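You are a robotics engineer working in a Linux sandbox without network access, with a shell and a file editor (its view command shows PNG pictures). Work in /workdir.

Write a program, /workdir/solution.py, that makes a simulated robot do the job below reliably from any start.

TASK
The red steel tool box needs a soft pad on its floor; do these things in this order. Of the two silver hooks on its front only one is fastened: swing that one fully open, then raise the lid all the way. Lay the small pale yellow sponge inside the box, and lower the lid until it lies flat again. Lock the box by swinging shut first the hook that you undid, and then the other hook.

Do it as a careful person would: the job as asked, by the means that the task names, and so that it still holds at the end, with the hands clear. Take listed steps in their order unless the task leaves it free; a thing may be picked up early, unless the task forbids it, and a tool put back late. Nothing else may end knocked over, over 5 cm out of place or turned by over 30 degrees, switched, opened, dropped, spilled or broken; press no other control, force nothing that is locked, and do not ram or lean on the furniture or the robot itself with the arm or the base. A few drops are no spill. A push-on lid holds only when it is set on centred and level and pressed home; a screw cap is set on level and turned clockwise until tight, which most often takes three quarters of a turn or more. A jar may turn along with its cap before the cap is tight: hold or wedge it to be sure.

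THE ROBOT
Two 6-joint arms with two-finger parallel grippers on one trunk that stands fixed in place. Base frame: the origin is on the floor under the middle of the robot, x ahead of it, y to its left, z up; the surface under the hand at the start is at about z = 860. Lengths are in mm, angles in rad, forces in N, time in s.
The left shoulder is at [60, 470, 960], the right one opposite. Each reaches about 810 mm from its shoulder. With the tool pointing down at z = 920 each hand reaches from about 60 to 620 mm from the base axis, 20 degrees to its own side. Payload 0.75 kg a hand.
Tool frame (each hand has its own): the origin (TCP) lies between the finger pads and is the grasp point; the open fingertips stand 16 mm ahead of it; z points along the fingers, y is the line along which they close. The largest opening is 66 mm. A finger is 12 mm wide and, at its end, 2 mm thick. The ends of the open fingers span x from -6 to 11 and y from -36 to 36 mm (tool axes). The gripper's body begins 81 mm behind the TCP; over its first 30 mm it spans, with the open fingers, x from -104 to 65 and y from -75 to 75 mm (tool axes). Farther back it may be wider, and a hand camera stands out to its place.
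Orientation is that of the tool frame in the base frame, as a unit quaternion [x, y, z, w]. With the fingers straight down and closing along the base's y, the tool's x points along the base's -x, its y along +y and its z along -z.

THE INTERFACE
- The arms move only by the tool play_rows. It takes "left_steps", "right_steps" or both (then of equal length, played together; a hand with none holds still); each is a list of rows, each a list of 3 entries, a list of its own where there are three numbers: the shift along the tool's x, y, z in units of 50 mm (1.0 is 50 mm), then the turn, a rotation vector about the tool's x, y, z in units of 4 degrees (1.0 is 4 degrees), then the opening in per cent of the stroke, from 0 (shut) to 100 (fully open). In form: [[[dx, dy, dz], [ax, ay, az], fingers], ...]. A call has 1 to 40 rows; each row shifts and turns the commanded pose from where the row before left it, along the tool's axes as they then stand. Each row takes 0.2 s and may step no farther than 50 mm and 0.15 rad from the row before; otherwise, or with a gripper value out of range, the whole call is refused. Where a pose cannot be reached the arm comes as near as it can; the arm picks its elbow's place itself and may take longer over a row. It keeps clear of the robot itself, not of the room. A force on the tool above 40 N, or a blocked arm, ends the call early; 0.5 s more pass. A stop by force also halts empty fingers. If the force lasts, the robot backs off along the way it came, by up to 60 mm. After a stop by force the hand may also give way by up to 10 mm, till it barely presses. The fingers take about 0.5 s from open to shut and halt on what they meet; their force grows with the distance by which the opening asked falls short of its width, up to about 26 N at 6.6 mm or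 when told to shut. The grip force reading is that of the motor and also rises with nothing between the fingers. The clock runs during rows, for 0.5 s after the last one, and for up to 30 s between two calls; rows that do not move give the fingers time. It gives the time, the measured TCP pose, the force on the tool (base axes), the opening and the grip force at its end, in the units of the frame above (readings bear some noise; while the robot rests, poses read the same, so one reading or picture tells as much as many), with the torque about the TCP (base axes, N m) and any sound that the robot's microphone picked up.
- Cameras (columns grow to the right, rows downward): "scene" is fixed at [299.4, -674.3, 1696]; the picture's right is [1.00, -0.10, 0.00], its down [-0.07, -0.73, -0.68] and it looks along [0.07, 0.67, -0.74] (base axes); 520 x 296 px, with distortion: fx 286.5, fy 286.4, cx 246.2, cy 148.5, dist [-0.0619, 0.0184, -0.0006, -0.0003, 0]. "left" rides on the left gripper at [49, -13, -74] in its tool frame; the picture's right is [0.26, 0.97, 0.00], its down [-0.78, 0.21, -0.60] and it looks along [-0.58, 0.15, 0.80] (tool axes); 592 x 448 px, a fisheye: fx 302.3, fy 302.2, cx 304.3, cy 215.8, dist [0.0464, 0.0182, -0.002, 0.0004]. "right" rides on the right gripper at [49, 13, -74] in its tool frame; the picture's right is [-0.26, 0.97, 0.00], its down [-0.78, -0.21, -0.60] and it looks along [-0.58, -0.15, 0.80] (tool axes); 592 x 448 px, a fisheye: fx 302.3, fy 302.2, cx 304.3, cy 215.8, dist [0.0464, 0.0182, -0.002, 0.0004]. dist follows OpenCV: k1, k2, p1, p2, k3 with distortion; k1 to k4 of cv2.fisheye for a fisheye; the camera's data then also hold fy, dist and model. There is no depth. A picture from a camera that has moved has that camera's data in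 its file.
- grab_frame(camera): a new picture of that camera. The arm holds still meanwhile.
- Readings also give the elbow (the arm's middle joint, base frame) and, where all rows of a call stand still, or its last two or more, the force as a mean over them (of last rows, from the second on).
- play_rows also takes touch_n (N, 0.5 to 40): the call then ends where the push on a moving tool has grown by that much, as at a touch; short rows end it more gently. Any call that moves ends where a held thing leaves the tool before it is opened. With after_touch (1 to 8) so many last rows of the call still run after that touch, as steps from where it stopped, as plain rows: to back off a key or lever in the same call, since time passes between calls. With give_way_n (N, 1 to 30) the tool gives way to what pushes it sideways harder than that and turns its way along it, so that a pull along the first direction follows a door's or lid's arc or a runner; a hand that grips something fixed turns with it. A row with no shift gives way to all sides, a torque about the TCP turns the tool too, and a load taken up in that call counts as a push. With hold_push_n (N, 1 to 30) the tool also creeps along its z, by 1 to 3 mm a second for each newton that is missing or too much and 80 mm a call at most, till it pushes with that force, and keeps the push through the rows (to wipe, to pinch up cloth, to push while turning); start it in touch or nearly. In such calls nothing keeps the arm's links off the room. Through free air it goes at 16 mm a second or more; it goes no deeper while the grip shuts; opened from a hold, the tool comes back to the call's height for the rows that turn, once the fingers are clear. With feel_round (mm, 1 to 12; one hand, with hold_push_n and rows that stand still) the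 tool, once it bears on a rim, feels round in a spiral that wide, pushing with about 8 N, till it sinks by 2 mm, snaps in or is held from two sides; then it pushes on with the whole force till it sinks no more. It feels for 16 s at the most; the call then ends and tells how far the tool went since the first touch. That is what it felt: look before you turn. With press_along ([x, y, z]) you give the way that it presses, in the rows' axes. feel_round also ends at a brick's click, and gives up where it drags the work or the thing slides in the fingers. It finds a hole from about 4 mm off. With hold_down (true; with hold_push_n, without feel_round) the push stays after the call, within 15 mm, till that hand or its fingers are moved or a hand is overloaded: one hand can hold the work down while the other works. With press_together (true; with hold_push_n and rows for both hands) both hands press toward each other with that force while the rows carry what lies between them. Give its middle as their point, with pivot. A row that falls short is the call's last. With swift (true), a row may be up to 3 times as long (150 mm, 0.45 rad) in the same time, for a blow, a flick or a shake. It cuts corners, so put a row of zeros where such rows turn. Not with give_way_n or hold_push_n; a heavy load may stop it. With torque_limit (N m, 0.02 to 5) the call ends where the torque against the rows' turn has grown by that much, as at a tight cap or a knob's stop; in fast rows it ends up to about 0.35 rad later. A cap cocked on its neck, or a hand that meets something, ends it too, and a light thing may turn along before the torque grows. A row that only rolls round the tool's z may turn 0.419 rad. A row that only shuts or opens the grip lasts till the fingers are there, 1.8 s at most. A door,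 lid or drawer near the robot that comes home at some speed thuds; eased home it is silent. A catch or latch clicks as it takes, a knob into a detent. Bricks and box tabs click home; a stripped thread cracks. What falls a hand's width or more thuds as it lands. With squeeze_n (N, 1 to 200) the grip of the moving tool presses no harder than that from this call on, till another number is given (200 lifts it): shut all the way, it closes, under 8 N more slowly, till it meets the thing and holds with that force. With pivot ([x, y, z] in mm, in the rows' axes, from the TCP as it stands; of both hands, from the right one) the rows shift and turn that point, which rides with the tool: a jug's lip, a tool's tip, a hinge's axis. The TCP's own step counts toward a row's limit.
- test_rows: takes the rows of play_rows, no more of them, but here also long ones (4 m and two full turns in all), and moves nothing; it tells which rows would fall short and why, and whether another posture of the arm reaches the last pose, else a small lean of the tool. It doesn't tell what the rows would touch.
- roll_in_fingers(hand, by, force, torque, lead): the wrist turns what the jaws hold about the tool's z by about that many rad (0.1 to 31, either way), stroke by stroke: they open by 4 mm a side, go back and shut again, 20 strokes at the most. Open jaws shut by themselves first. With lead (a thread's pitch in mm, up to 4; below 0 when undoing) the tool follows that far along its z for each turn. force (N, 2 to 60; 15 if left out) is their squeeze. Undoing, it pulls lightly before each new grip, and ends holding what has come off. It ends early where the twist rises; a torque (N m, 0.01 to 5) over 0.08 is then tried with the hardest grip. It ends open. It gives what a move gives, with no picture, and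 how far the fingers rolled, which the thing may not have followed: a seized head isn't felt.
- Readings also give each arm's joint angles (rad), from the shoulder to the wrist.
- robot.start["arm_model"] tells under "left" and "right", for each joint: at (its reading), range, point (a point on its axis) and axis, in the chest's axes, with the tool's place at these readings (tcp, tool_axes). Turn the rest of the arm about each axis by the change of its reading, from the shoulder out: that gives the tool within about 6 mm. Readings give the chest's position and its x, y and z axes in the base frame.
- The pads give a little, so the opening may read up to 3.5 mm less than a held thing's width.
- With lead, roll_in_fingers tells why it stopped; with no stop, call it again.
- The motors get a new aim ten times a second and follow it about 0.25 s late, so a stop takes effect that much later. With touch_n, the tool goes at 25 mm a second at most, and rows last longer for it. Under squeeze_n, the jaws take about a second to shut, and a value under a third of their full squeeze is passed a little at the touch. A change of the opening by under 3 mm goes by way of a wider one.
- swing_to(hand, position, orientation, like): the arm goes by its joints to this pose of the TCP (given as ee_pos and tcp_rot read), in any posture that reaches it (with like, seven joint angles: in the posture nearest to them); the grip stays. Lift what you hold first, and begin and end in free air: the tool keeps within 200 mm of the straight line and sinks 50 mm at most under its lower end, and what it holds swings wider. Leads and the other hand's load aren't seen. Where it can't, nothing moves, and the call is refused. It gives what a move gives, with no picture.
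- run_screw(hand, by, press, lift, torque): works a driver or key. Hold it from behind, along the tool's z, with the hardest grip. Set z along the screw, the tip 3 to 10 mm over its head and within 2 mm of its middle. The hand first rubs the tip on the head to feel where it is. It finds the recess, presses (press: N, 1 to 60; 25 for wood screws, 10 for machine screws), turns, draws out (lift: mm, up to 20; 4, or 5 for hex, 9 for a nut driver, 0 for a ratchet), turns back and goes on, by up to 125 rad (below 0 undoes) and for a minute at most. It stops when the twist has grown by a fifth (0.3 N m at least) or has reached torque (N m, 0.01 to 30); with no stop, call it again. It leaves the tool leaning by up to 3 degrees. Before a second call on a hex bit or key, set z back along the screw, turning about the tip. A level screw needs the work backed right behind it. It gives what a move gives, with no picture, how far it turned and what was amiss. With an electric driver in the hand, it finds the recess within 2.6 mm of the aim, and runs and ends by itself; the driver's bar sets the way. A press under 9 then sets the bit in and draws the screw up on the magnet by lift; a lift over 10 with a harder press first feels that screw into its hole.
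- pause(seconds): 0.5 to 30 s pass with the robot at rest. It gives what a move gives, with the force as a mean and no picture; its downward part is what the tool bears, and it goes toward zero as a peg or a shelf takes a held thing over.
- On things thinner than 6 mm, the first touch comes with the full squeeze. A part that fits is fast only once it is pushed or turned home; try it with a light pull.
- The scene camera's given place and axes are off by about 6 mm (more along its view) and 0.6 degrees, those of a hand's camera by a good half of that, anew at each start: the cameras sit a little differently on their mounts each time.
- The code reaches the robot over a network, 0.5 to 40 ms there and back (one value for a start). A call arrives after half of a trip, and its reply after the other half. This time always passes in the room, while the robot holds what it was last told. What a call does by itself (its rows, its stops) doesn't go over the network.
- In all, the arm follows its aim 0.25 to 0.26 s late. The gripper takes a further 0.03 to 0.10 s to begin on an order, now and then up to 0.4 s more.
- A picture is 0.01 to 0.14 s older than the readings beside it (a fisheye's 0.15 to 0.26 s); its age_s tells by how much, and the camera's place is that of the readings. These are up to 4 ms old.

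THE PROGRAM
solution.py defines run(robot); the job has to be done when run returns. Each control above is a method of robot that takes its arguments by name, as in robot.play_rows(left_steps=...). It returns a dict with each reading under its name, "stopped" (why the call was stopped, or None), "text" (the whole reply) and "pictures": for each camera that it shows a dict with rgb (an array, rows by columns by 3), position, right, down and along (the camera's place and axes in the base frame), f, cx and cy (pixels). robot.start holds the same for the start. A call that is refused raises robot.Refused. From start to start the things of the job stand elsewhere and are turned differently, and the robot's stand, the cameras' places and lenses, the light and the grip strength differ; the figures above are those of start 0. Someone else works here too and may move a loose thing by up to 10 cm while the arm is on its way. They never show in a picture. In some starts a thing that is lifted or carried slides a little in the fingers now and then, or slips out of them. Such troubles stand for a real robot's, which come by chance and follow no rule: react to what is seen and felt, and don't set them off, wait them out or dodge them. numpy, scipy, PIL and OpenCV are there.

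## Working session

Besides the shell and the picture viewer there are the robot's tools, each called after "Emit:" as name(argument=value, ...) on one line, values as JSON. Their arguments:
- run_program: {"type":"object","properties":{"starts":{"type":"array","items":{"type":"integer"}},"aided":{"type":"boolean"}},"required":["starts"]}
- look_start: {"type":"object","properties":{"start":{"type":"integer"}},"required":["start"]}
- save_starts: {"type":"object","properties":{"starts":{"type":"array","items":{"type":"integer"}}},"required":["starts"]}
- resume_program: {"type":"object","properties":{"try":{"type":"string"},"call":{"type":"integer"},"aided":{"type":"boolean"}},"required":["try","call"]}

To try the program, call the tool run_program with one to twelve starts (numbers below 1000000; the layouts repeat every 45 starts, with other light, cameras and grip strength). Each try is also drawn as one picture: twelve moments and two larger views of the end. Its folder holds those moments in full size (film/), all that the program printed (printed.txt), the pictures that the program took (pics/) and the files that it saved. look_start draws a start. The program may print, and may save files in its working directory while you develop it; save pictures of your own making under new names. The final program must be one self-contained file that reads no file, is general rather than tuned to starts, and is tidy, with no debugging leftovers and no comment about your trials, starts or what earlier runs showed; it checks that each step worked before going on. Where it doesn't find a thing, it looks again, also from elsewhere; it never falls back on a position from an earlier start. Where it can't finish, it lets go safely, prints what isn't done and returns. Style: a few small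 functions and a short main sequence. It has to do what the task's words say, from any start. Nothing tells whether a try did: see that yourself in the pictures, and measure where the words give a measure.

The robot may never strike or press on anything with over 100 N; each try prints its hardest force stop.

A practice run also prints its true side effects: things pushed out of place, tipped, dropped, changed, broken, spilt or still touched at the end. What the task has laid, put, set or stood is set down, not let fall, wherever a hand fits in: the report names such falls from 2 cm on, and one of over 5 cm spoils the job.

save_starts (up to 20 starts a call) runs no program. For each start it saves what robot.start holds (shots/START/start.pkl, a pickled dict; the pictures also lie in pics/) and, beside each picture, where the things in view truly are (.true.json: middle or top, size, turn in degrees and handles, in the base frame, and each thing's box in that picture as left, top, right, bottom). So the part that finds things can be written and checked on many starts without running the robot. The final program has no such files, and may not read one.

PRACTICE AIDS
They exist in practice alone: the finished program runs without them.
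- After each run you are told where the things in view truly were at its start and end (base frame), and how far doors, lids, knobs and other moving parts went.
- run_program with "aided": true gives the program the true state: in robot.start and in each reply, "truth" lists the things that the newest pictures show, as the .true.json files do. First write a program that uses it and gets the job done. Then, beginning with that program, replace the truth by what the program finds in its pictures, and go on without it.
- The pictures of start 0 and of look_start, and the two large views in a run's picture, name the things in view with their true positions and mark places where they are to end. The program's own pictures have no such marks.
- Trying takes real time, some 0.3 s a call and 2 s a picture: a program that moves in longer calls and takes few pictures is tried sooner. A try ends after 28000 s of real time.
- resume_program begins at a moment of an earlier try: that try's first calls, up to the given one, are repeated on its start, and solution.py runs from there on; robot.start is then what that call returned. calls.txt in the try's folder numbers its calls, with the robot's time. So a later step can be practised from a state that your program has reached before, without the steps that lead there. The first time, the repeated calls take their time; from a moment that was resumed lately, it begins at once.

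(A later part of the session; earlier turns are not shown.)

Emit:
run_program(starts=[112,113,114,115,116,117,118,119,120,121,122,123], aided=false)

```text
start 112: the program ran to its end; ended at 525 s after 211 calls; force stops 0; side effects: none; picture: runs/023_start112/film.png
truly, at the start (base frame, mm): left tool box latch middle [626.0, -110.0, 974.0], turned to 0.0 degrees (shut 0.0, open 60.0); tool box lid middle [532.0, 16.0, 1017.0], turned to -0.0 degrees (shut 0.0, open 105.0); waxing sponge middle [400.0, -320.0, 874.0]; tool box middle [530.0, 16.0, 922.0], turned 84.0 degrees; right tool box latch middle [655.0, 151.0, 955.0], turned to 60.0 degrees (shut 0.0, open 60.0); drill chuck middle [578.0, -481.0, 1058.0], turned to 0.0 degrees (shut 0.0, open 360.0); drill direction switch middle [559.0, -579.0, 1024.0], slid to 5.0 (shut -5.0, open 5.0); drill trigger middle [567.0, -557.0, 1015.0], slid to -0.0 (shut 0.0, open 8.0); cordless drill middle [564.0, -579.0, 998.0], turned 82.0 degrees; drill battery release latch middle [572.0, -518.0, 886.0], turned to -0.0 degrees (shut 0.0, open 14.0); drill battery middle [564.0, -574.0, 884.0], turned 82.0 degrees; wooden vee block middle [565.0, 380.0, 876.0], turned -86.0 degrees; steel bench block middle [580.0, 520.0, 870.0], turned -97.0 degrees
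truly, at the end (base frame, mm): left tool box latch middle [627.0, -114.0, 974.0], turned to 0.1 degrees (shut 0.0, open 60.0); tool box lid middle [529.0, 9.0, 1017.0], turned to -0.0 degrees (shut 0.0, open 105.0); tool box middle [527.0, 9.0, 922.0], turned 85.0 degrees; right tool box latch middle [646.0, 125.0, 974.0], turned to 0.0 degrees (shut 0.0, open 60.0)
truly, parts that move: left tool box latch turns from 0 (shut) to 60 (open) degrees: 0 at the start, 0 to 60 on the way, 0.1 at the end; tool box lid turns from 0 (shut) to 105 (open) degrees: -0 at the start, -0 to 105 on the way, -0 at the end; right tool box latch turns from 0 (shut) to 60 (open) degrees: 60 at the start, -0 to 60 on the way, 0 at the end; drill chuck turns from 0 (shut) to 360 (open) degrees: 0 at the start, 0 to 0 on the way, 0 at the end; drill direction switch slides from -5 (shut) to 5 (open) mm: 5 at the start, 5 to 5 on the way, 5 at the end; drill trigger slides from 0 (shut) to 8 (open) mm: -0 at the start, -0 to -0 on the way, -0 at the end; drill battery release latch turns from 0 (shut) to 14 (open) degrees: -0 at the start, -0 to -0 on the way, -0 at the end; broom head bristles turns from 0 (shut) to 28 (open) degrees: 0.1 at the start, 0.1 to 0.1 on the way, 0.1 at the end
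Done.

start 113: the program ran to its end; ended at 514 s after 209 calls; force stops 0; side effects: none; picture: runs/023_start113/film.png
truly, at the start (base frame, mm): left tool box latch middle [604.0, 24.0, 974.0], turned to 0.0 degrees (shut 0.0, open 60.0); tool box lid middle [479.0, 120.0, 1017.0], turned to -0.0 degrees (shut 0.0, open 105.0); waxing sponge middle [350.0, -170.0, 874.0]; tool box middle [477.0, 120.0, 922.0], turned 99.0 degrees; right tool box latch middle [561.0, 283.0, 955.0], turned to 60.0 degrees (shut 0.0, open 60.0); drill direction switch middle [509.0, -429.0, 1024.0], slid to 5.0 (shut -5.0, open 5.0); cordless drill middle [514.0, -429.0, 998.0], turned 82.0 degrees; drill trigger middle [517.0, -407.0, 1015.0], slid to -0.0 (shut 0.0, open 8.0); drill chuck middle [528.0, -331.0, 1058.0], turned to 0.0 degrees (shut 0.0, open 360.0); drill battery middle [514.0, -424.0, 884.0], turned 82.0 degrees; ball-peen hammer middle [532.0, -698.0, 873.0], turned 86.0 degrees
truly, at the end (base frame, mm): left tool box latch middle [602.0, 20.0, 974.0], turned to 0.1 degrees (shut 0.0, open 60.0); tool box lid middle [476.0, 114.0, 1017.0], turned to -0.0 degrees (shut 0.0, open 105.0); tool box middle [474.0, 114.0, 922.0], turned 100.0 degrees; right tool box latch middle [559.0, 256.0, 974.0], turned to 0.0 degrees (shut 0.0, open 60.0); drill chuck middle [528.0, -331.0, 1058.0], turned to 0.0 degrees (shut 0.0, open 360.0); drill direction switch middle [509.0, -429.0, 1024.0], slid to 5.0 (shut -5.0, open 5.0); drill trigger middle [517.0, -407.0, 1015.0], slid to -0.0 (shut 0.0, open 8.0); cordless drill middle [514.0, -429.0, 998.0], turned 82.0 degrees
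truly, parts that move: left tool box latch turns from 0 (shut) to 60 (open) degrees: 0 at the start, 0 to 60 on the way, 0.1 at the end; tool box lid turns from 0 (shut) to 105 (open) degrees: -0 at the start, -0 to 105 on the way, -0 at the end; right tool box latch turns from 0 (shut) to 60 (open) degrees: 60 at the start, -0 to 60 on the way, 0 at the end; drill direction switch slides from -5 (shut) to 5 (open) mm: 5 at the start, 5 to 5 on the way, 5 at the end; drill trigger slides from 0 (shut) to 8 (open) mm: -0 at the start, -0 to -0 on the way, -0 at the end; drill chuck turns from 0 (shut) to 360 (open) degrees: 0 at the start, 0 to 0 on the way, 0 at the end; broom head bristles turns from 0 (shut) to 28 (open) degrees: 0.1 at the start, 0.1 to 0.1 on the way, 0.1 at the end
Done.

start 114: the program ran to its end; ended at 595 s after 238 calls; force stops 0; side effects: none; picture: runs/023_start114/film.png
truly, at the start (base frame, mm): left tool box latch middle [653.0, -164.0, 974.0], turned to 0.0 degrees (shut 0.0, open 60.0); tool box lid middle [540.0, -54.0, 1017.0], turned to -0.0 degrees (shut 0.0, open 105.0); waxing sponge middle [400.0, -320.0, 874.0]; tool box middle [538.0, -54.0, 922.0], turned 93.0 degrees; right tool box latch middle [641.0, 98.0, 955.0], turned to 60.0 degrees (shut 0.0, open 60.0); drill chuck middle [578.0, -481.0, 1058.0], turned to 0.0 degrees (shut 0.0, open 360.0); drill direction switch middle [559.0, -579.0, 1024.0], slid to 5.0 (shut -5.0, open 5.0); drill trigger middle [567.0, -557.0, 1015.0], slid to -0.0 (shut 0.0, open 8.0); cordless drill middle [564.0, -579.0, 998.0], turned 82.0 degrees; drill battery release latch middle [572.0, -518.0, 886.0], turned to -0.0 degrees (shut 0.0, open 14.0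); drill battery middle [564.0, -574.0, 884.0], turned 82.0 degrees; wooden vee block middle [565.0, 380.0, 876.0], turned -86.0 degrees; steel bench block middle [580.0, 520.0, 870.0], turned -97.0 degrees
truly, at the end (base frame, mm): left tool box latch middle [640.0, -161.0, 974.0], turned to 0.1 degrees (shut 0.0, open 60.0); tool box lid middle [531.0, -47.0, 1017.0], turned to -0.0 degrees (shut 0.0, open 105.0); tool box middle [529.0, -47.0, 922.0], turned 91.0 degrees; right tool box latch middle [636.0, 79.0, 974.0], turned to 0.1 degrees (shut 0.0, open 60.0)
truly, parts that move: left tool box latch turns from 0 (shut) to 60 (open) degrees: 0 at the start, 0 to 60 on the way, 0.1 at the end; tool box lid turns from 0 (shut) to 105 (open) degrees: -0 at the start, -0 to 105 on the way, -0 at the end; right tool box latch turns from 0 (shut) to 60 (open) degrees: 60 at the start, -0 to 60 on the way, 0.1 at the end; drill chuck turns from 0 (shut) to 360 (open) degrees: 0 at the start, 0 to 0 on the way, 0 at the end; drill direction switch slides from -5 (shut) to 5 (open) mm: 5 at the start, 5 to 5 on the way, 5 at the end; drill trigger slides from 0 (shut) to 8 (open) mm: -0 at the start, -0 to -0 on the way, -0 at the end; drill battery release latch turns from 0 (shut) to 14 (open) degrees: -0 at the start, -0 to -0 on the way, -0 at the end; broom head bristles turns from 0 (shut) to 28 (open) degrees: 0.1 at the start, 0.1 to 0.1 on the way, 0.1 at the end
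Done.

start 115: the program ran to its end; ended at 380 s after 149 calls; force stops 0; side effects: none; picture: runs/023_start115/film.png
truly, at the start (base frame, mm): left tool box latch middle [591.0, 59.0, 974.0], turned to 0.0 degrees (shut 0.0, open 60.0); tool box lid middle [472.0, 162.0, 1017.0], turned to -0.0 degrees (shut 0.0, open 105.0); waxing sponge middle [350.0, -120.0, 874.0]; tool box middle [470.0, 162.0, 922.0], turned 96.0 degrees; right tool box latch middle [563.0, 320.0, 955.0], turned to 60.0 degrees (shut 0.0, open 60.0); drill direction switch middle [509.0, -379.0, 1024.0], slid to 5.0 (shut -5.0, open 5.0); cordless drill middle [514.0, -379.0, 998.0], turned 82.0 degrees; drill trigger middle [517.0, -357.0, 1015.0], slid to -0.0 (shut 0.0, open 8.0); drill chuck middle [528.0, -281.0, 1058.0], turned to 0.0 degrees (shut 0.0, open 360.0); drill battery middle [514.0, -374.0, 884.0], turned 82.0 degrees; ball-peen hammer middle [532.0, -648.0, 873.0], turned 86.0 degrees; drill battery release latch middle [522.0, -318.0, 886.0], turned to -0.0 degrees (shut 0.0, open 14.0)
truly, at the end (base frame, mm): left tool box latch middle [590.0, 52.0, 974.0], turned to 0.1 degrees (shut 0.0, open 60.0); tool box lid middle [471.0, 155.0, 1017.0], turned to -0.0 degrees (shut 0.0, open 105.0); tool box middle [469.0, 155.0, 922.0], turned 96.0 degrees; right tool box latch middle [564.0, 291.0, 974.0], turned to 0.0 degrees (shut 0.0, open 60.0); drill direction switch middle [509.0, -379.0, 1024.0], slid to 5.0 (shut -5.0, open 5.0); drill chuck middle [528.0, -281.0, 1058.0], turned to 0.0 degrees (shut 0.0, open 360.0); cordless drill middle [514.0, -379.0, 998.0], turned 82.0 degrees; drill trigger middle [517.0, -357.0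, 1015.0], slid to -0.0 (shut 0.0, open 8.0)
truly, parts that move: left tool box latch turns from 0 (shut) to 60 (open) degrees: 0 at the start, 0 to 60 on the way, 0.1 at the end; tool box lid turns from 0 (shut) to 105 (open) degrees: -0 at the start, -0 to 105 on the way, -0 at the end; right tool box latch turns from 0 (shut) to 60 (open) degrees: 60 at the start, -0 to 60 on the way, 0 at the end; drill direction switch slides from -5 (shut) to 5 (open) mm: 5 at the start, 5 to 5 on the way, 5 at the end; drill trigger slides from 0 (shut) to 8 (open) mm: -0 at the start, -0 to -0 on the way, -0 at the end; drill chuck turns from 0 (shut) to 360 (open) degrees: 0 at the start, 0 to 0 on the way, 0 at the end; drill battery release latch turns from 0 (shut) to 14 (open) degrees: -0 at the start, -0 to -0 on the way, -0 at the end; broom head bristles turns from 0 (shut) to 28 (open) degrees: 0.1 at the start, 0.1 to 0.1 on the way, 0.1 at the end
Done.

start 116: the program ran to its end; ended at 517 s after 213 calls; force stops 0; side effects: none; picture: runs/023_start116/film.png
truly, at the start (base frame, mm): left tool box latch middle [553.0, -112.0, 974.0], turned to 0.0 degrees (shut 0.0, open 60.0); tool box lid middle [458.0, 14.0, 1017.0], turned to -0.0 degrees (shut 0.0, open 105.0); waxing sponge middle [350.0, -270.0, 874.0]; tool box middle [456.0, 14.0, 922.0], turned 84.0 degrees; right tool box latch middle [581.0, 150.0, 955.0], turned to 60.0 degrees (shut 0.0, open 60.0); drill chuck middle [528.0, -431.0, 1058.0], turned to 0.0 degrees (shut 0.0, open 360.0); drill direction switch middle [509.0, -529.0, 1024.0], slid to 5.0 (shut -5.0, open 5.0); drill trigger middle [517.0, -507.0, 1015.0], slid to -0.0 (shut 0.0, open 8.0);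 cordless drill middle [514.0, -529.0, 998.0], turned 82.0 degrees; drill battery release latch middle [522.0, -468.0, 886.0], turned to -0.0 degrees (shut 0.0, open 14.0); drill battery middle [514.0, -524.0, 884.0], turned 82.0 degrees; wooden vee block middle [515.0, 430.0, 876.0], turned -86.0 degrees; steel bench block middle [530.0, 570.0, 870.0], turned -97.0 degrees; centre punch middle [595.0, -385.0, 865.0], turned -102.0 degrees; ball-peen hammer middle [532.0, -798.0, 873.0], turned 86.0 degrees
truly, at the end (base frame, mm): left tool box latch middle [547.0, -119.0, 974.0], turned to 0.1 degrees (shut 0.0, open 60.0); tool box lid middle [454.0, 8.0, 1017.0], turned to -0.0 degrees (shut 0.0, open 105.0); tool box middle [451.0, 8.0, 922.0], turned 83.0 degrees; right tool box latch middle [575.0, 119.0, 974.0], turned to 0.0 degrees (shut 0.0, open 60.0); drill chuck middle [528.0, -431.0, 1058.0], turned to 0.0 degrees (shut 0.0, open 360.0); drill direction switch middle [509.0, -529.0, 1024.0], slid to 5.0 (shut -5.0, open 5.0); drill trigger middle [517.0, -507.0, 1015.0], slid to -0.0 (shut 0.0, open 8.0); cordless drill middle [514.0, -529.0, 998.0], turned 82.0 degrees
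truly, parts that move: left tool box latch turns from 0 (shut) to 60 (open) degrees: 0 at the start, 0 to 60 on the way, 0.1 at the end; tool box lid turns from 0 (shut) to 105 (open) degrees: -0 at the start, -0 to 105 on the way, -0 at the end; right tool box latch turns from 0 (shut) to 60 (open) degrees: 60 at the start, -0 to 60 on the way, 0 at the end; drill chuck turns from 0 (shut) to 360 (open) degrees: 0 at the start, 0 to 0 on the way, 0 at the end; drill direction switch slides from -5 (shut) to 5 (open) mm: 5 at the start, 5 to 5 on the way, 5 at the end; drill trigger slides from 0 (shut) to 8 (open) mm: -0 at the start, -0 to -0 on the way, -0 at the end; drill battery release latch turns from 0 (shut) to 14 (open) degrees: -0 at the start, -0 to -0 on the way, -0 at the end; broom head bristles turns from 0 (shut) to 28 (open) degrees: 0.1 at the start, 0.1 to 0.1 on the way, 0.1 at the end
Done.

start 117: the program ran to its end; ended at 419 s after 160 calls; force stops 0; side effects: none; picture: runs/023_start117/film.png
truly, at the start (base frame, mm): left tool box latch middle [354.0, 47.0, 974.0], turned to 0.0 degrees (shut 0.0, open 60.0); tool box lid middle [447.0, -80.0, 1017.0], turned to -0.0 degrees (shut 0.0, open 105.0); waxing sponge middle [350.0, -370.0, 874.0]; tool box middle [449.0, -80.0, 922.0], turned -97.0 degrees; right tool box latch middle [323.0, -214.0, 955.0], turned to 60.0 degrees (shut 0.0, open 60.0); steel bench block middle [530.0, 470.0, 870.0], turned -97.0 degrees; wooden vee block middle [515.0, 330.0, 876.0], turned -86.0 degrees; drill chuck middle [527.0, -531.0, 1058.0], turned to 0.0 degrees (shut 0.0, open 360.0)
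truly, at the end (base frame, mm): left tool box latch middle [354.0, 54.0, 974.0], turned to 0.1 degrees (shut 0.0, open 60.0); tool box lid middle [444.0, -75.0, 1017.0], turned to -0.0 degrees (shut 0.0, open 105.0); tool box middle [446.0, -75.0, 922.0], turned -98.0 degrees; right tool box latch middle [320.0, -184.0, 974.0], turned to 0.0 degrees (shut 0.0, open 60.0); drill direction switch middle [509.0, -629.0, 1024.0], slid to 5.0 (shut -5.0, open 5.0); cordless drill middle [514.0, -630.0, 998.0], turned 82.0 degrees; drill trigger middle [517.0, -607.0, 1015.0], slid to -0.0 (shut 0.0, open 8.0); drill chuck middle [527.0, -531.0, 1058.0], turned to 0.0 degrees (shut 0.0, open 360.0); drill battery middle [514.0, -624.0, 884.0], turned 82.0 degrees
truly, parts that move: left tool box latch turns from 0 (shut) to 60 (open) degrees: 0 at the start, 0 to 60 on the way, 0.1 at the end; tool box lid turns from 0 (shut) to 105 (open) degrees: -0 at the start, -0 to 105 on the way, -0 at the end; right tool box latch turns from 0 (shut) to 60 (open) degrees: 60 at the start, -0 to 60 on the way, 0 at the end; drill chuck turns from 0 (shut) to 360 (open) degrees: 0 at the start, 0 to 0 on the way, 0 at the end; drill direction switch slides from -5 (shut) to 5 (open) mm: 5 at the start, 5 to 5 on the way, 5 at the end; drill trigger slides from 0 (shut) to 8 (open) mm: -0 at the start, -0 to -0 on the way, -0 at the end; drill battery release latch turns from 0 (shut) to 14 (open) degrees: -0 at the start, -0 to -0 on the way, -0 at the end
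Done.

start 118: the program ran to its end; ended at 491 s after 193 calls; force stops 0; side effects: none; picture: runs/023_start118/film.png
truly, at the start (base frame, mm): left tool box latch middle [369.0, 199.0, 974.0], turned to 0.0 degrees (shut 0.0, open 60.0); tool box lid middle [478.0, 85.0, 1017.0], turned to -0.0 degrees (shut 0.0, open 105.0); waxing sponge middle [350.0, -170.0, 874.0]; tool box middle [480.0, 85.0, 922.0], turned -89.0 degrees; right tool box latch middle [372.0, -64.0, 955.0], turned to 60.0 degrees (shut 0.0, open 60.0); drill direction switch middle [509.0, -429.0, 1024.0], slid to 5.0 (shut -5.0, open 5.0); cordless drill middle [514.0, -429.0, 998.0], turned 82.0 degrees; drill trigger middle [517.0, -407.0, 1015.0], slid to -0.0 (shut 0.0, open 8.0); drill chuck middle [528.0, -331.0, 1058.0], turned to 0.0 degrees (shut 0.0, open 360.0); drill battery middle [514.0, -424.0, 884.0], turned 82.0 degrees; wooden vee block middle [515.0, 530.0, 876.0], turned -86.0 degrees; drill battery release latch middle [522.0, -368.0, 886.0], turned to -0.0 degrees (shut 0.0, open 14.0); ball-peen hammer middle [532.0, -698.0, 873.0], turned 86.0 degrees; steel bench block middle [530.0, 670.0, 870.0], turned -97.0 degrees
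truly, at the end (base frame, mm): left tool box latch middle [371.0, 199.0, 974.0], turned to 0.1 degrees (shut 0.0, open 60.0); tool box lid middle [480.0, 85.0, 1017.0], turned to -0.0 degrees (shut 0.0, open 105.0); tool box middle [482.0, 85.0, 922.0], turned -89.0 degrees; right tool box latch middle [375.0, -41.0, 974.0], turned to 0.0 degrees (shut 0.0, open 60.0); drill chuck middle [528.0, -331.0, 1058.0], turned to 0.0 degrees (shut 0.0, open 360.0); drill direction switch middle [509.0, -429.0, 1024.0], slid to 5.0 (shut -5.0, open 5.0); drill trigger middle [517.0, -407.0, 1015.0], slid to -0.0 (shut 0.0, open 8.0); cordless drill middle [514.0, -429.0, 998.0], turned 82.0 degrees
truly, parts that move: left tool box latch turns from 0 (shut) to 60 (open) degrees: 0 at the start, 0 to 60 on the way, 0.1 at the end; tool box lid turns from 0 (shut) to 105 (open) degrees: -0 at the start, -0 to 105 on the way, -0 at the end; right tool box latch turns from 0 (shut) to 60 (open) degrees: 60 at the start, -0 to 60 on the way, 0 at the end; drill direction switch slides from -5 (shut) to 5 (open) mm: 5 at the start, 5 to 5 on the way, 5 at the end; drill trigger slides from 0 (shut) to 8 (open) mm: -0 at the start, -0 to -0 on the way, -0 at the end; drill chuck turns from 0 (shut) to 360 (open) degrees: 0 at the start, 0 to 0 on the way, 0 at the end; drill battery release latch turns from 0 (shut) to 14 (open) degrees: -0 at the start, -0 to -0 on the way, -0 at the end
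Done.

start 119: the program ran to its end; ended at 508 s after 196 calls; force stops 0; side effects: none; picture: runs/023_start119/film.png
truly, at the start (base frame, mm): left tool box latch middle [399.0, 236.0, 974.0], turned to 0.0 degrees (shut 0.0, open 60.0); tool box lid middle [519.0, 134.0, 1017.0], turned to -0.0 degrees (shut 0.0, open 105.0); waxing sponge middle [400.0, -120.0, 874.0]; tool box middle [521.0, 134.0, 922.0], turned -84.0 degrees; right tool box latch middle [429.0, -25.0, 955.0], turned to 60.0 degrees (shut 0.0, open 60.0); drill direction switch middle [559.0, -379.0, 1024.0], slid to 5.0 (shut -5.0, open 5.0); cordless drill middle [564.0, -379.0, 998.0], turned 82.0 degrees; drill trigger middle [567.0, -357.0, 1015.0], slid to -0.0 (shut 0.0, open 8.0); drill chuck middle [578.0, -281.0, 1058.0], turned to 0.0 degrees (shut 0.0, open 360.0); drill battery middle [564.0, -374.0, 884.0], turned 82.0 degrees; wooden vee block middle [565.0, 580.0, 876.0], turned -86.0 degrees; ball-peen hammer middle [582.0, -648.0, 873.0], turned 86.0 degrees; drill battery release latch middle [572.0, -318.0, 886.0], turned to -0.0 degrees (shut 0.0, open 14.0)
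truly, at the end (base frame, mm): left tool box latch middle [399.0, 252.0, 974.0], turned to 0.1 degrees (shut 0.0, open 60.0); tool box lid middle [519.0, 150.0, 1017.0], turned to -0.0 degrees (shut 0.0, open 105.0); tool box middle [521.0, 150.0, 922.0], turned -84.0 degrees; right tool box latch middle [426.0, 14.0, 974.0], turned to 0.0 degrees (shut 0.0, open 60.0)
truly, parts that move: left tool box latch turns from 0 (shut) to 60 (open) degrees: 0 at the start, 0 to 60 on the way, 0.1 at the end; tool box lid turns from 0 (shut) to 105 (open) degrees: -0 at the start, -0 to 105 on the way, -0 at the end; right tool box latch turns from 0 (shut) to 60 (open) degrees: 60 at the start, -0 to 60 on the way, 0 at the end; drill direction switch slides from -5 (shut) to 5 (open) mm: 5 at the start, 5 to 5 on the way, 5 at the end; drill trigger slides from 0 (shut) to 8 (open) mm: -0 at the start, -0 to -0 on the way, -0 at the end; drill chuck turns from 0 (shut) to 360 (open) degrees: 0 at the start, 0 to 0 on the way, 0 at the end; drill battery release latch turns from 0 (shut) to 14 (open) degrees: -0 at the start, -0 to -0 on the way, -0 at the end
Setback, trying to lay the sponge in the box: no arm can reach the work
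Done.

start 120: the program ran to its end; ended at 518 s after 213 calls; force stops 0; side effects: none; picture: runs/023_start120/film.png
truly, at the start (base frame, mm): left tool box latch middle [545.0, 0.0, 974.0], turned to 0.0 degrees (shut 0.0, open 60.0); tool box lid middle [448.0, 124.0, 1017.0], turned to -0.0 degrees (shut 0.0, open 105.0); waxing sponge middle [350.0, -170.0, 874.0]; tool box middle [446.0, 124.0, 922.0], turned 85.0 degrees; right tool box latch middle [569.0, 261.0, 955.0], turned to 60.0 degrees (shut 0.0, open 60.0); drill direction switch middle [509.0, -429.0, 1024.0], slid to 5.0 (shut -5.0, open 5.0); cordless drill middle [514.0, -429.0, 998.0], turned 82.0 degrees; drill trigger middle [517.0, -407.0, 1015.0], slid to -0.0 (shut 0.0, open 8.0); drill chuck middle [528.0, -331.0, 1058.0], turned to 0.0 degrees (shut 0.0, open 360.0); drill battery middle [514.0, -424.0, 884.0], turned 82.0 degrees; drill battery release latch middle [522.0, -368.0, 886.0], turned to -0.0 degrees (shut 0.0, open 14.0); ball-peen hammer middle [532.0, -698.0, 873.0], turned 86.0 degrees
truly, at the end (base frame, mm): left tool box latch middle [540.0, -6.0, 974.0], turned to 0.1 degrees (shut 0.0, open 60.0); tool box lid middle [444.0, 118.0, 1017.0], turned to -0.0 degrees (shut 0.0, open 105.0); tool box middle [442.0, 118.0, 922.0], turned 85.0 degrees; right tool box latch middle [562.0, 233.0, 974.0], turned to 0.0 degrees (shut 0.0, open 60.0); drill chuck middle [528.0, -331.0, 1058.0], turned to 0.0 degrees (shut 0.0, open 360.0); drill direction switch middle [509.0, -429.0, 1024.0], slid to 5.0 (shut -5.0, open 5.0); drill trigger middle [517.0, -407.0, 1015.0], slid to -0.0 (shut 0.0, open 8.0); cordless drill middle [514.0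, -429.0, 998.0], turned 82.0 degrees
truly, parts that move: left tool box latch turns from 0 (shut) to 60 (open) degrees: 0 at the start, 0 to 60 on the way, 0.1 at the end; tool box lid turns from 0 (shut) to 105 (open) degrees: -0 at the start, -0 to 105 on the way, -0 at the end; right tool box latch turns from 0 (shut) to 60 (open) degrees: 60 at the start, -0 to 60 on the way, 0 at the end; drill direction switch slides from -5 (shut) to 5 (open) mm: 5 at the start, 5 to 5 on the way, 5 at the end; drill trigger slides from 0 (shut) to 8 (open) mm: -0 at the start, -0 to -0 on the way, -0 at the end; drill chuck turns from 0 (shut) to 360 (open) degrees: 0 at the start, 0 to 0 on the way, 0 at the end; drill battery release latch turns from 0 (shut) to 14 (open) degrees: -0 at the start, -0 to -0 on the way, -0 at the end; broom head bristles turns from 0 (shut) to 28 (open) degrees: 0.1 at the start, 0.1 to 0.1 on the way, 0.1 at the end
Done.

start 121: the program ran to its end; ended at 400 s after 158 calls; force stops 0; side effects: none; picture: runs/023_start121/film.png
truly, at the start (base frame, mm): left tool box latch middle [377.0, 161.0, 974.0], turned to 0.0 degrees (shut 0.0, open 60.0); tool box lid middle [504.0, 68.0, 1017.0], turned to -0.0 degrees (shut 0.0, open 105.0); waxing sponge middle [400.0, -220.0, 874.0]; tool box middle [506.0, 68.0, 922.0], turned -79.0 degrees; right tool box latch middle [425.0, -97.0, 955.0], turned to 60.0 degrees (shut 0.0, open 60.0); drill direction switch middle [559.0, -479.0, 1024.0], slid to 5.0 (shut -5.0, open 5.0); cordless drill middle [564.0, -479.0, 998.0], turned 82.0 degrees; drill trigger middle [567.0, -457.0, 1015.0], slid to -0.0 (shut 0.0, open 8.0); drill chuck middle [578.0, -381.0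, 1058.0], turned to 0.0 degrees (shut 0.0, open 360.0); drill battery middle [564.0, -474.0, 884.0], turned 82.0 degrees; drill battery release latch middle [572.0, -418.0, 886.0], turned to -0.0 degrees (shut 0.0, open 14.0); wooden vee block middle [565.0, 480.0, 876.0], turned -86.0 degrees; steel bench block middle [580.0, 620.0, 870.0], turned -97.0 degrees; ball-peen hammer middle [582.0, -748.0, 873.0], turned 86.0 degrees
truly, at the end (base frame, mm): left tool box latch middle [374.0, 157.0, 974.0], turned to 0.1 degrees (shut 0.0, open 60.0); tool box lid middle [500.0, 63.0, 1017.0], turned to -0.0 degrees (shut 0.0, open 105.0); tool box middle [502.0, 63.0, 922.0], turned -80.0 degrees; right tool box latch middle [417.0, -79.0, 974.0], turned to 0.0 degrees (shut 0.0, open 60.0); drill chuck middle [578.0, -381.0, 1058.0], turned to 0.0 degrees (shut 0.0, open 360.0)
truly, parts that move: left tool box latch turns from 0 (shut) to 60 (open) degrees: 0 at the start, 0 to 60 on the way, 0.1 at the end; tool box lid turns from 0 (shut) to 105 (open) degrees: -0 at the start, -0 to 105 on the way, -0 at the end; right tool box latch turns from 0 (shut) to 60 (open) degrees: 60 at the start, -0 to 60 on the way, 0 at the end; drill direction switch slides from -5 (shut) to 5 (open) mm: 5 at the start, 5 to 5 on the way, 5 at the end; drill trigger slides from 0 (shut) to 8 (open) mm: -0 at the start, -0 to -0 on the way, -0 at the end; drill chuck turns from 0 (shut) to 360 (open) degrees: 0 at the start, 0 to 0 on the way, 0 at the end; drill battery release latch turns from 0 (shut) to 14 (open) degrees: -0 at the start, -0 to -0 on the way, -0 at the end
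Done.

start 122: the program ran to its end; ended at 396 s after 162 calls; force stops 0; side effects: none; picture: runs/023_start122/film.png
truly, at the start (base frame, mm): left tool box latch middle [316.0, 204.0, 974.0], turned to 0.0 degrees (shut 0.0, open 60.0); tool box lid middle [451.0, 122.0, 1017.0], turned to -0.0 degrees (shut 0.0, open 105.0); waxing sponge middle [350.0, -170.0, 874.0]; tool box middle [453.0, 122.0, 922.0], turned -74.0 degrees; right tool box latch middle [387.0, -49.0, 955.0], turned to 60.0 degrees (shut 0.0, open 60.0); drill direction switch middle [509.0, -429.0, 1024.0], slid to 5.0 (shut -5.0, open 5.0); cordless drill middle [514.0, -429.0, 998.0], turned 82.0 degrees; drill trigger middle [517.0, -407.0, 1015.0], slid to -0.0 (shut 0.0, open 8.0); drill chuck middle [528.0, -331.0, 1058.0], turned to 0.0 degrees (shut 0.0, open 360.0); drill battery middle [514.0, -424.0, 884.0], turned 82.0 degrees; ball-peen hammer middle [532.0, -698.0, 873.0], turned 86.0 degrees
truly, at the end (base frame, mm): left tool box latch middle [311.0, 196.0, 974.0], turned to 0.1 degrees (shut 0.0, open 60.0); tool box lid middle [447.0, 116.0, 1017.0], turned to -0.0 degrees (shut 0.0, open 105.0); tool box middle [449.0, 117.0, 922.0], turned -73.0 degrees; right tool box latch middle [380.0, -34.0, 974.0], turned to 0.0 degrees (shut 0.0, open 60.0); drill chuck middle [528.0, -331.0, 1058.0], turned to 0.0 degrees (shut 0.0, open 360.0); drill direction switch middle [509.0, -429.0, 1024.0], slid to 5.0 (shut -5.0, open 5.0); drill trigger middle [517.0, -407.0, 1015.0], slid to -0.0 (shut 0.0, open 8.0); cordless drill middle [514.0, -429.0, 998.0], turned 82.0 degrees
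truly, parts that move: left tool box latch turns from 0 (shut) to 60 (open) degrees: 0 at the start, 0 to 60 on the way, 0.1 at the end; tool box lid turns from 0 (shut) to 105 (open) degrees: -0 at the start, -0 to 105 on the way, -0 at the end; right tool box latch turns from 0 (shut) to 60 (open) degrees: 60 at the start, -0 to 60 on the way, 0 at the end; drill direction switch slides from -5 (shut) to 5 (open) mm: 5 at the start, 5 to 5 on the way, 5 at the end; drill trigger slides from 0 (shut) to 8 (open) mm: -0 at the start, -0 to -0 on the way, -0 at the end; drill chuck turns from 0 (shut) to 360 (open) degrees: 0 at the start, 0 to 0 on the way, 0 at the end; drill battery release latch turns from 0 (shut) to 14 (open) degrees: -0 at the start, -0 to -0 on the way, -0 at the end
Done.

start 123: the program ran to its end; ended at 454 s after 168 calls; force stops 0; side effects: none; picture: runs/023_start123/film.png
truly, at the start (base frame, mm): left tool box latch middle [390.0, 208.0, 974.0], turned to 0.0 degrees (shut 0.0, open 60.0); tool box lid middle [500.0, 95.0, 1017.0], turned to -0.0 degrees (shut 0.0, open 105.0); waxing sponge middle [350.0, -170.0, 874.0]; tool box middle [502.0, 95.0, 922.0], turned -89.0 degrees; right tool box latch middle [396.0, -55.0, 955.0], turned to 60.0 degrees (shut 0.0, open 60.0); drill direction switch middle [509.0, -429.0, 1024.0], slid to 5.0 (shut -5.0, open 5.0); cordless drill middle [514.0, -429.0, 998.0], turned 82.0 degrees; drill trigger middle [517.0, -407.0, 1015.0], slid to -0.0 (shut 0.0, open 8.0); drill chuck middle [528.0, -331.0, 1058.0], turned to 0.0 degrees (shut 0.0, open 360.0); drill battery middle [514.0, -424.0, 884.0], turned 82.0 degrees; wooden vee block middle [515.0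, 530.0, 876.0], turned -86.0 degrees; ball-peen hammer middle [532.0, -698.0, 873.0], turned 86.0 degrees; steel bench block middle [530.0, 670.0, 870.0], turned -97.0 degrees
truly, at the end (base frame, mm): left tool box latch middle [388.0, 226.0, 974.0], turned to 0.1 degrees (shut 0.0, open 60.0); tool box lid middle [498.0, 113.0, 1017.0], turned to -0.0 degrees (shut 0.0, open 105.0); tool box middle [500.0, 113.0, 922.0], turned -89.0 degrees; right tool box latch middle [394.0, -14.0, 974.0], turned to 0.0 degrees (shut 0.0, open 60.0); drill direction switch middle [509.0, -429.0, 1024.0], slid to 5.0 (shut -5.0, open 5.0); cordless drill middle [514.0, -429.0, 998.0], turned 82.0 degrees; drill trigger middle [517.0, -407.0, 1015.0], slid to -0.0 (shut 0.0, open 8.0)
truly, parts that move: left tool box latch turns from 0 (shut) to 60 (open) degrees: 0 at the start, 0 to 60 on the way, 0.1 at the end; tool box lid turns from 0 (shut) to 105 (open) degrees: -0 at the start, -0 to 105 on the way, -0 at the end; right tool box latch turns from 0 (shut) to 60 (open) degrees: 60 at the start, -0 to 60 on the way, 0 at the end; drill direction switch slides from -5 (shut) to 5 (open) mm: 5 at the start, 5 to 5 on the way, 5 at the end; drill trigger slides from 0 (shut) to 8 (open) mm: -0 at the start, -0 to -0 on the way, -0 at the end; drill chuck turns from 0 (shut) to 360 (open) degrees: 0 at the start, 0 to 0 on the way, 0 at the end; drill battery release latch turns from 0 (shut) to 14 (open) degrees: -0 at the start, -0 to -0 on the way, -0 at the end
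Done.
```

```bash
cd /workdir && cat dev/v.py && ls runs/023_start119 runs/023_start119/pics | head -100 && sed -n 1,200p runs/023_start119/calls.txt | cut -c1-170 | sed -n 60,130p
```

```text
import sys; sys.argv=['x']
exec(open('/workdir/dev/lk.py').read())
def sc(run,n,k=2,crop=None):
    d=glob.glob(f'/workdir/runs/{run}*')[0]
    L=pickle.load(open(f'{d}/scene{n:03d}.pkl','rb'))
    im=cv2.resize(L['pic']['rgb'][...,::-1],None,fx=k,fy=k,interpolation=cv2.INTER_CUBIC)
    if crop: im=im[int(crop[1]*k):int(crop[3]*k),int(crop[0]*k):int(crop[2]*k)]
    return im,L
runs/023_start119:
calls.txt
film
film.png
pics
printed.txt
solution.py

runs/023_start119/pics:
000_left.json
000_left.png
000_right.json
000_right.png
000_scene.json
000_scene.png
006_scene.json
006_scene.png
009_left.json
009_left.png
010_right.json
010_right.png
013_scene.json
013_scene.png
014_left.json
014_left.png
018_left.json
018_left.png
027_scene.json
027_scene.png
031_scene.json
031_scene.png
032_left.json
032_left.png
036_left.json
036_left.png
045_scene.json
045_scene.png
047_scene.json
047_scene.png
048_left.json
048_left.png
052_left.json
052_left.png
061_scene.json
061_scene.png
064_scene.json
064_scene.png
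065_left.json
065_left.png
067_scene.json
067_scene.png
068_left.json
068_left.png
071_left.json
071_left.png
087_scene.json
087_scene.png
088_left.json
088_left.png
090_scene.json
090_scene.png
091_left.json
091_left.png
094_left.json
094_left.png
096_left.json
096_left.png
107_scene.json
107_scene.png
108_left.json
108_left.png
110_scene.json
110_scene.png
112_left.json
112_left.png
113_right.json
113_right.png
117_left.json
117_left.png
125_left.json
125_left.png
129_scene.json
129_scene.png
130_left.json
130_left.png
133_left.json
133_left.png
135_left.json
135_left.png
137_left.json
137_left.png
148_scene.json
148_scene.png
149_left.json
149_left.png
151_scene.json
151_scene.png
152_left.json
152_left.png
155_left.json
60 167.3 s play_rows
61 169.4 s play_rows
62 171.6 s play_rows
63 173.8 s play_rows
64 175.9 s play_rows
65 178.1 s play_rows
66 180.2 s play_rows
67 182.4 s play_rows
68 186.1 s play_rows
69 187.7 s play_rows
70 187.7 s grab_frame
71 187.8 s grab_frame
72 195.0 s play_rows
73 195.0 s grab_frame
74 195.2 s grab_frame
75 196.9 s play_rows
76 199.4 s play_rows
77 199.5 s grab_frame
78 201.4 s play_rows
79 201.5 s grab_frame
80 204.4 s play_rows
81 205.8 s play_rows
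82 214.4 s play_rows
83 222.9 s play_rows
84 224.7 s play_rows
85 226.4 s play_rows
86 229.4 s play_rows
87 231.6 s play_rows
88 231.6 s grab_frame
89 231.8 s grab_frame
90 240.9 s play_rows
91 240.9 s grab_frame
92 249.8 s play_rows
93 249.8 s grab_frame
94 250.3 s grab_frame
95 259.9 s play_rows
96 261.9 s play_rows
97 261.9 s grab_frame
98 266.5 s play_rows
99 271.0 s play_rows
100 279.6 s play_rows
101 287.6 s play_rows
102 288.9 s play_rows
103 292.5 s play_rows
104 292.5 s grab_frame
105 296.3 s play_rows
106 304.5 s play_rows
107 304.5 s grab_frame
108 304.7 s grab_frame
109 306.5 s play_rows
110 309.1 s play_rows
111 309.1 s grab_frame
112 311.1 s play_rows
113 311.2 s grab_frame
114 313.2 s play_rows
115 313.2 s grab_frame
116 316.5 s play_rows
117 317.8 s play_rows
118 326.4 s play_rows
119 335.0 s play_rows
120 343.0 s play_rows
121 344.3 s play_rows
122 347.3 s play_rows
123 348.6 s play_rows
124 348.6 s grab_frame
125 348.8 s grab_frame
126 356.1 s play_rows
127 356.1 s grab_frame
128 356.3 s grab_frame
129 358.2 s play_rows
130 362.2 s play_rows
```

View /workdir/runs/023_start119/film.png

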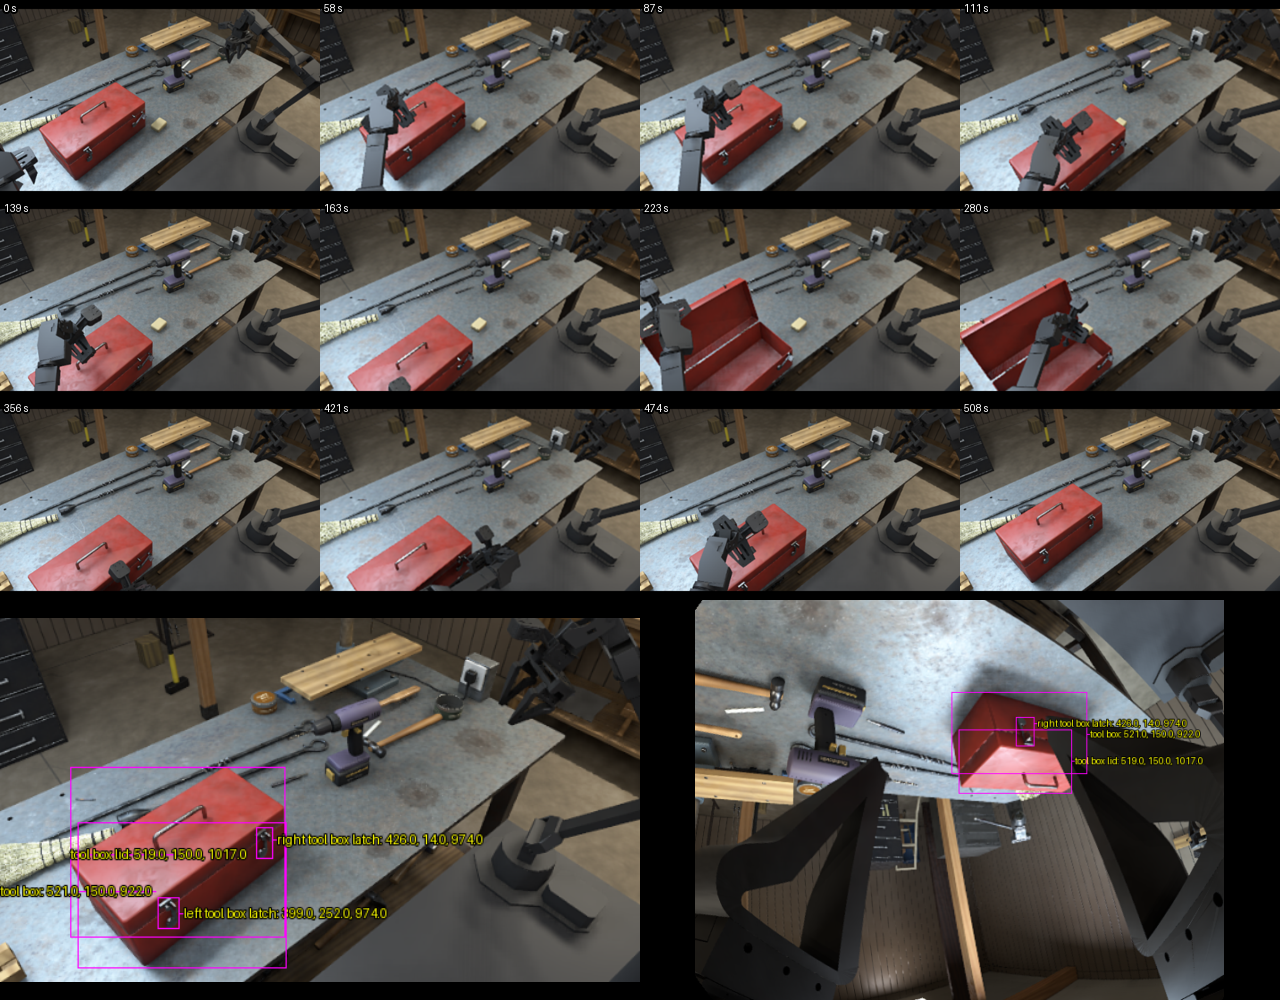

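```bash
cd /workdir && cat > dev/spongesheet.py <<'EOF'
import sys, glob, cv2, numpy as np, os
run=sys.argv[1]; tiles=[]
for d in sorted(glob.glob(f'/workdir/runs/{run}_start*')):
    best=[]
    for p in sorted(glob.glob(d+'/pics/*_left.png')+glob.glob(d+'/pics/*_right.png')):
        im=cv2.imread(p).astype(np.float32); b,g,r=cv2.split(im)
        y=((g-b-0.5*abs(r-g))/(g+20)>0.07)&(g>60); red=(r-g-abs(g-b))/(r+20)>0.2
        c=(slice(120,330),slice(170,440))
        best.append((min(y[c].mean(),red[c].mean()),p))
    s,p=max(best); t=cv2.resize(cv2.imread(p),(370,280),interpolation=cv2.INTER_AREA)
    cv2.putText(t,os.path.basename(d)[4:]+' '+os.path.basename(p)[:-4],(4,16),0,0.55,(255,255,255),2); tiles.append(t)
while len(tiles)%4: tiles.append(np.zeros_like(tiles[0]))
cv2.imwrite('/tmp/sp.png',np.vstack([np.hstack(tiles[i:i+4]) for i in range(0,len(tiles),4)]))
EOF
python3 dev/spongesheet.py 023
```

```text
(no output)
```

View /tmp/sp.png

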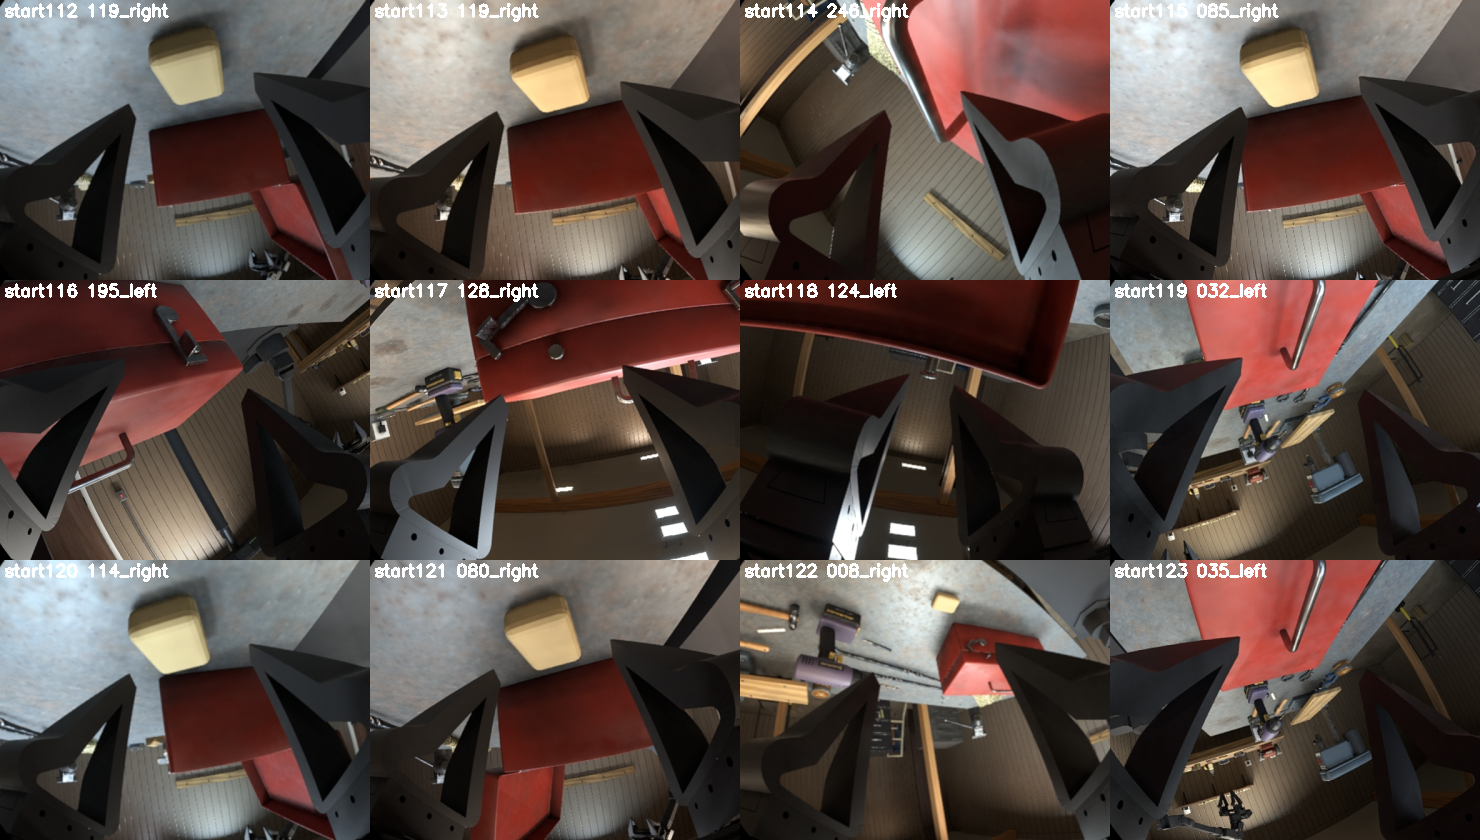

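```bash
cd /workdir && python3 - <<'EOF'
s=open('dev/spongesheet.py').read()
s=s.replace("""        c=(slice(120,330),slice(170,440))
        best.append((min(y[c].mean(),red[c].mean()),p))""",
"""        y=cv2.morphologyEx(y.astype(np.uint8),cv2.MORPH_OPEN,np.ones((9,9),np.uint8))
        n,lab,st,_=cv2.connectedComponentsWithStats(y); sc=0
        for i in range(1,n):
            if st[i,4]>500:
                m=(lab==i).astype(np.uint8); ring=(cv2.dilate(m,np.ones((31,31),np.uint8))>0)&(cv2.dilate(m,np.ones((15,15),np.uint8))==0)
                sc=max(sc,red[ring].mean())
        best.append((sc,p))""")
open('dev/spongesheet.py','w').write(s)
EOF
python3 dev/spongesheet.py 023
```

```text
(no output)
```

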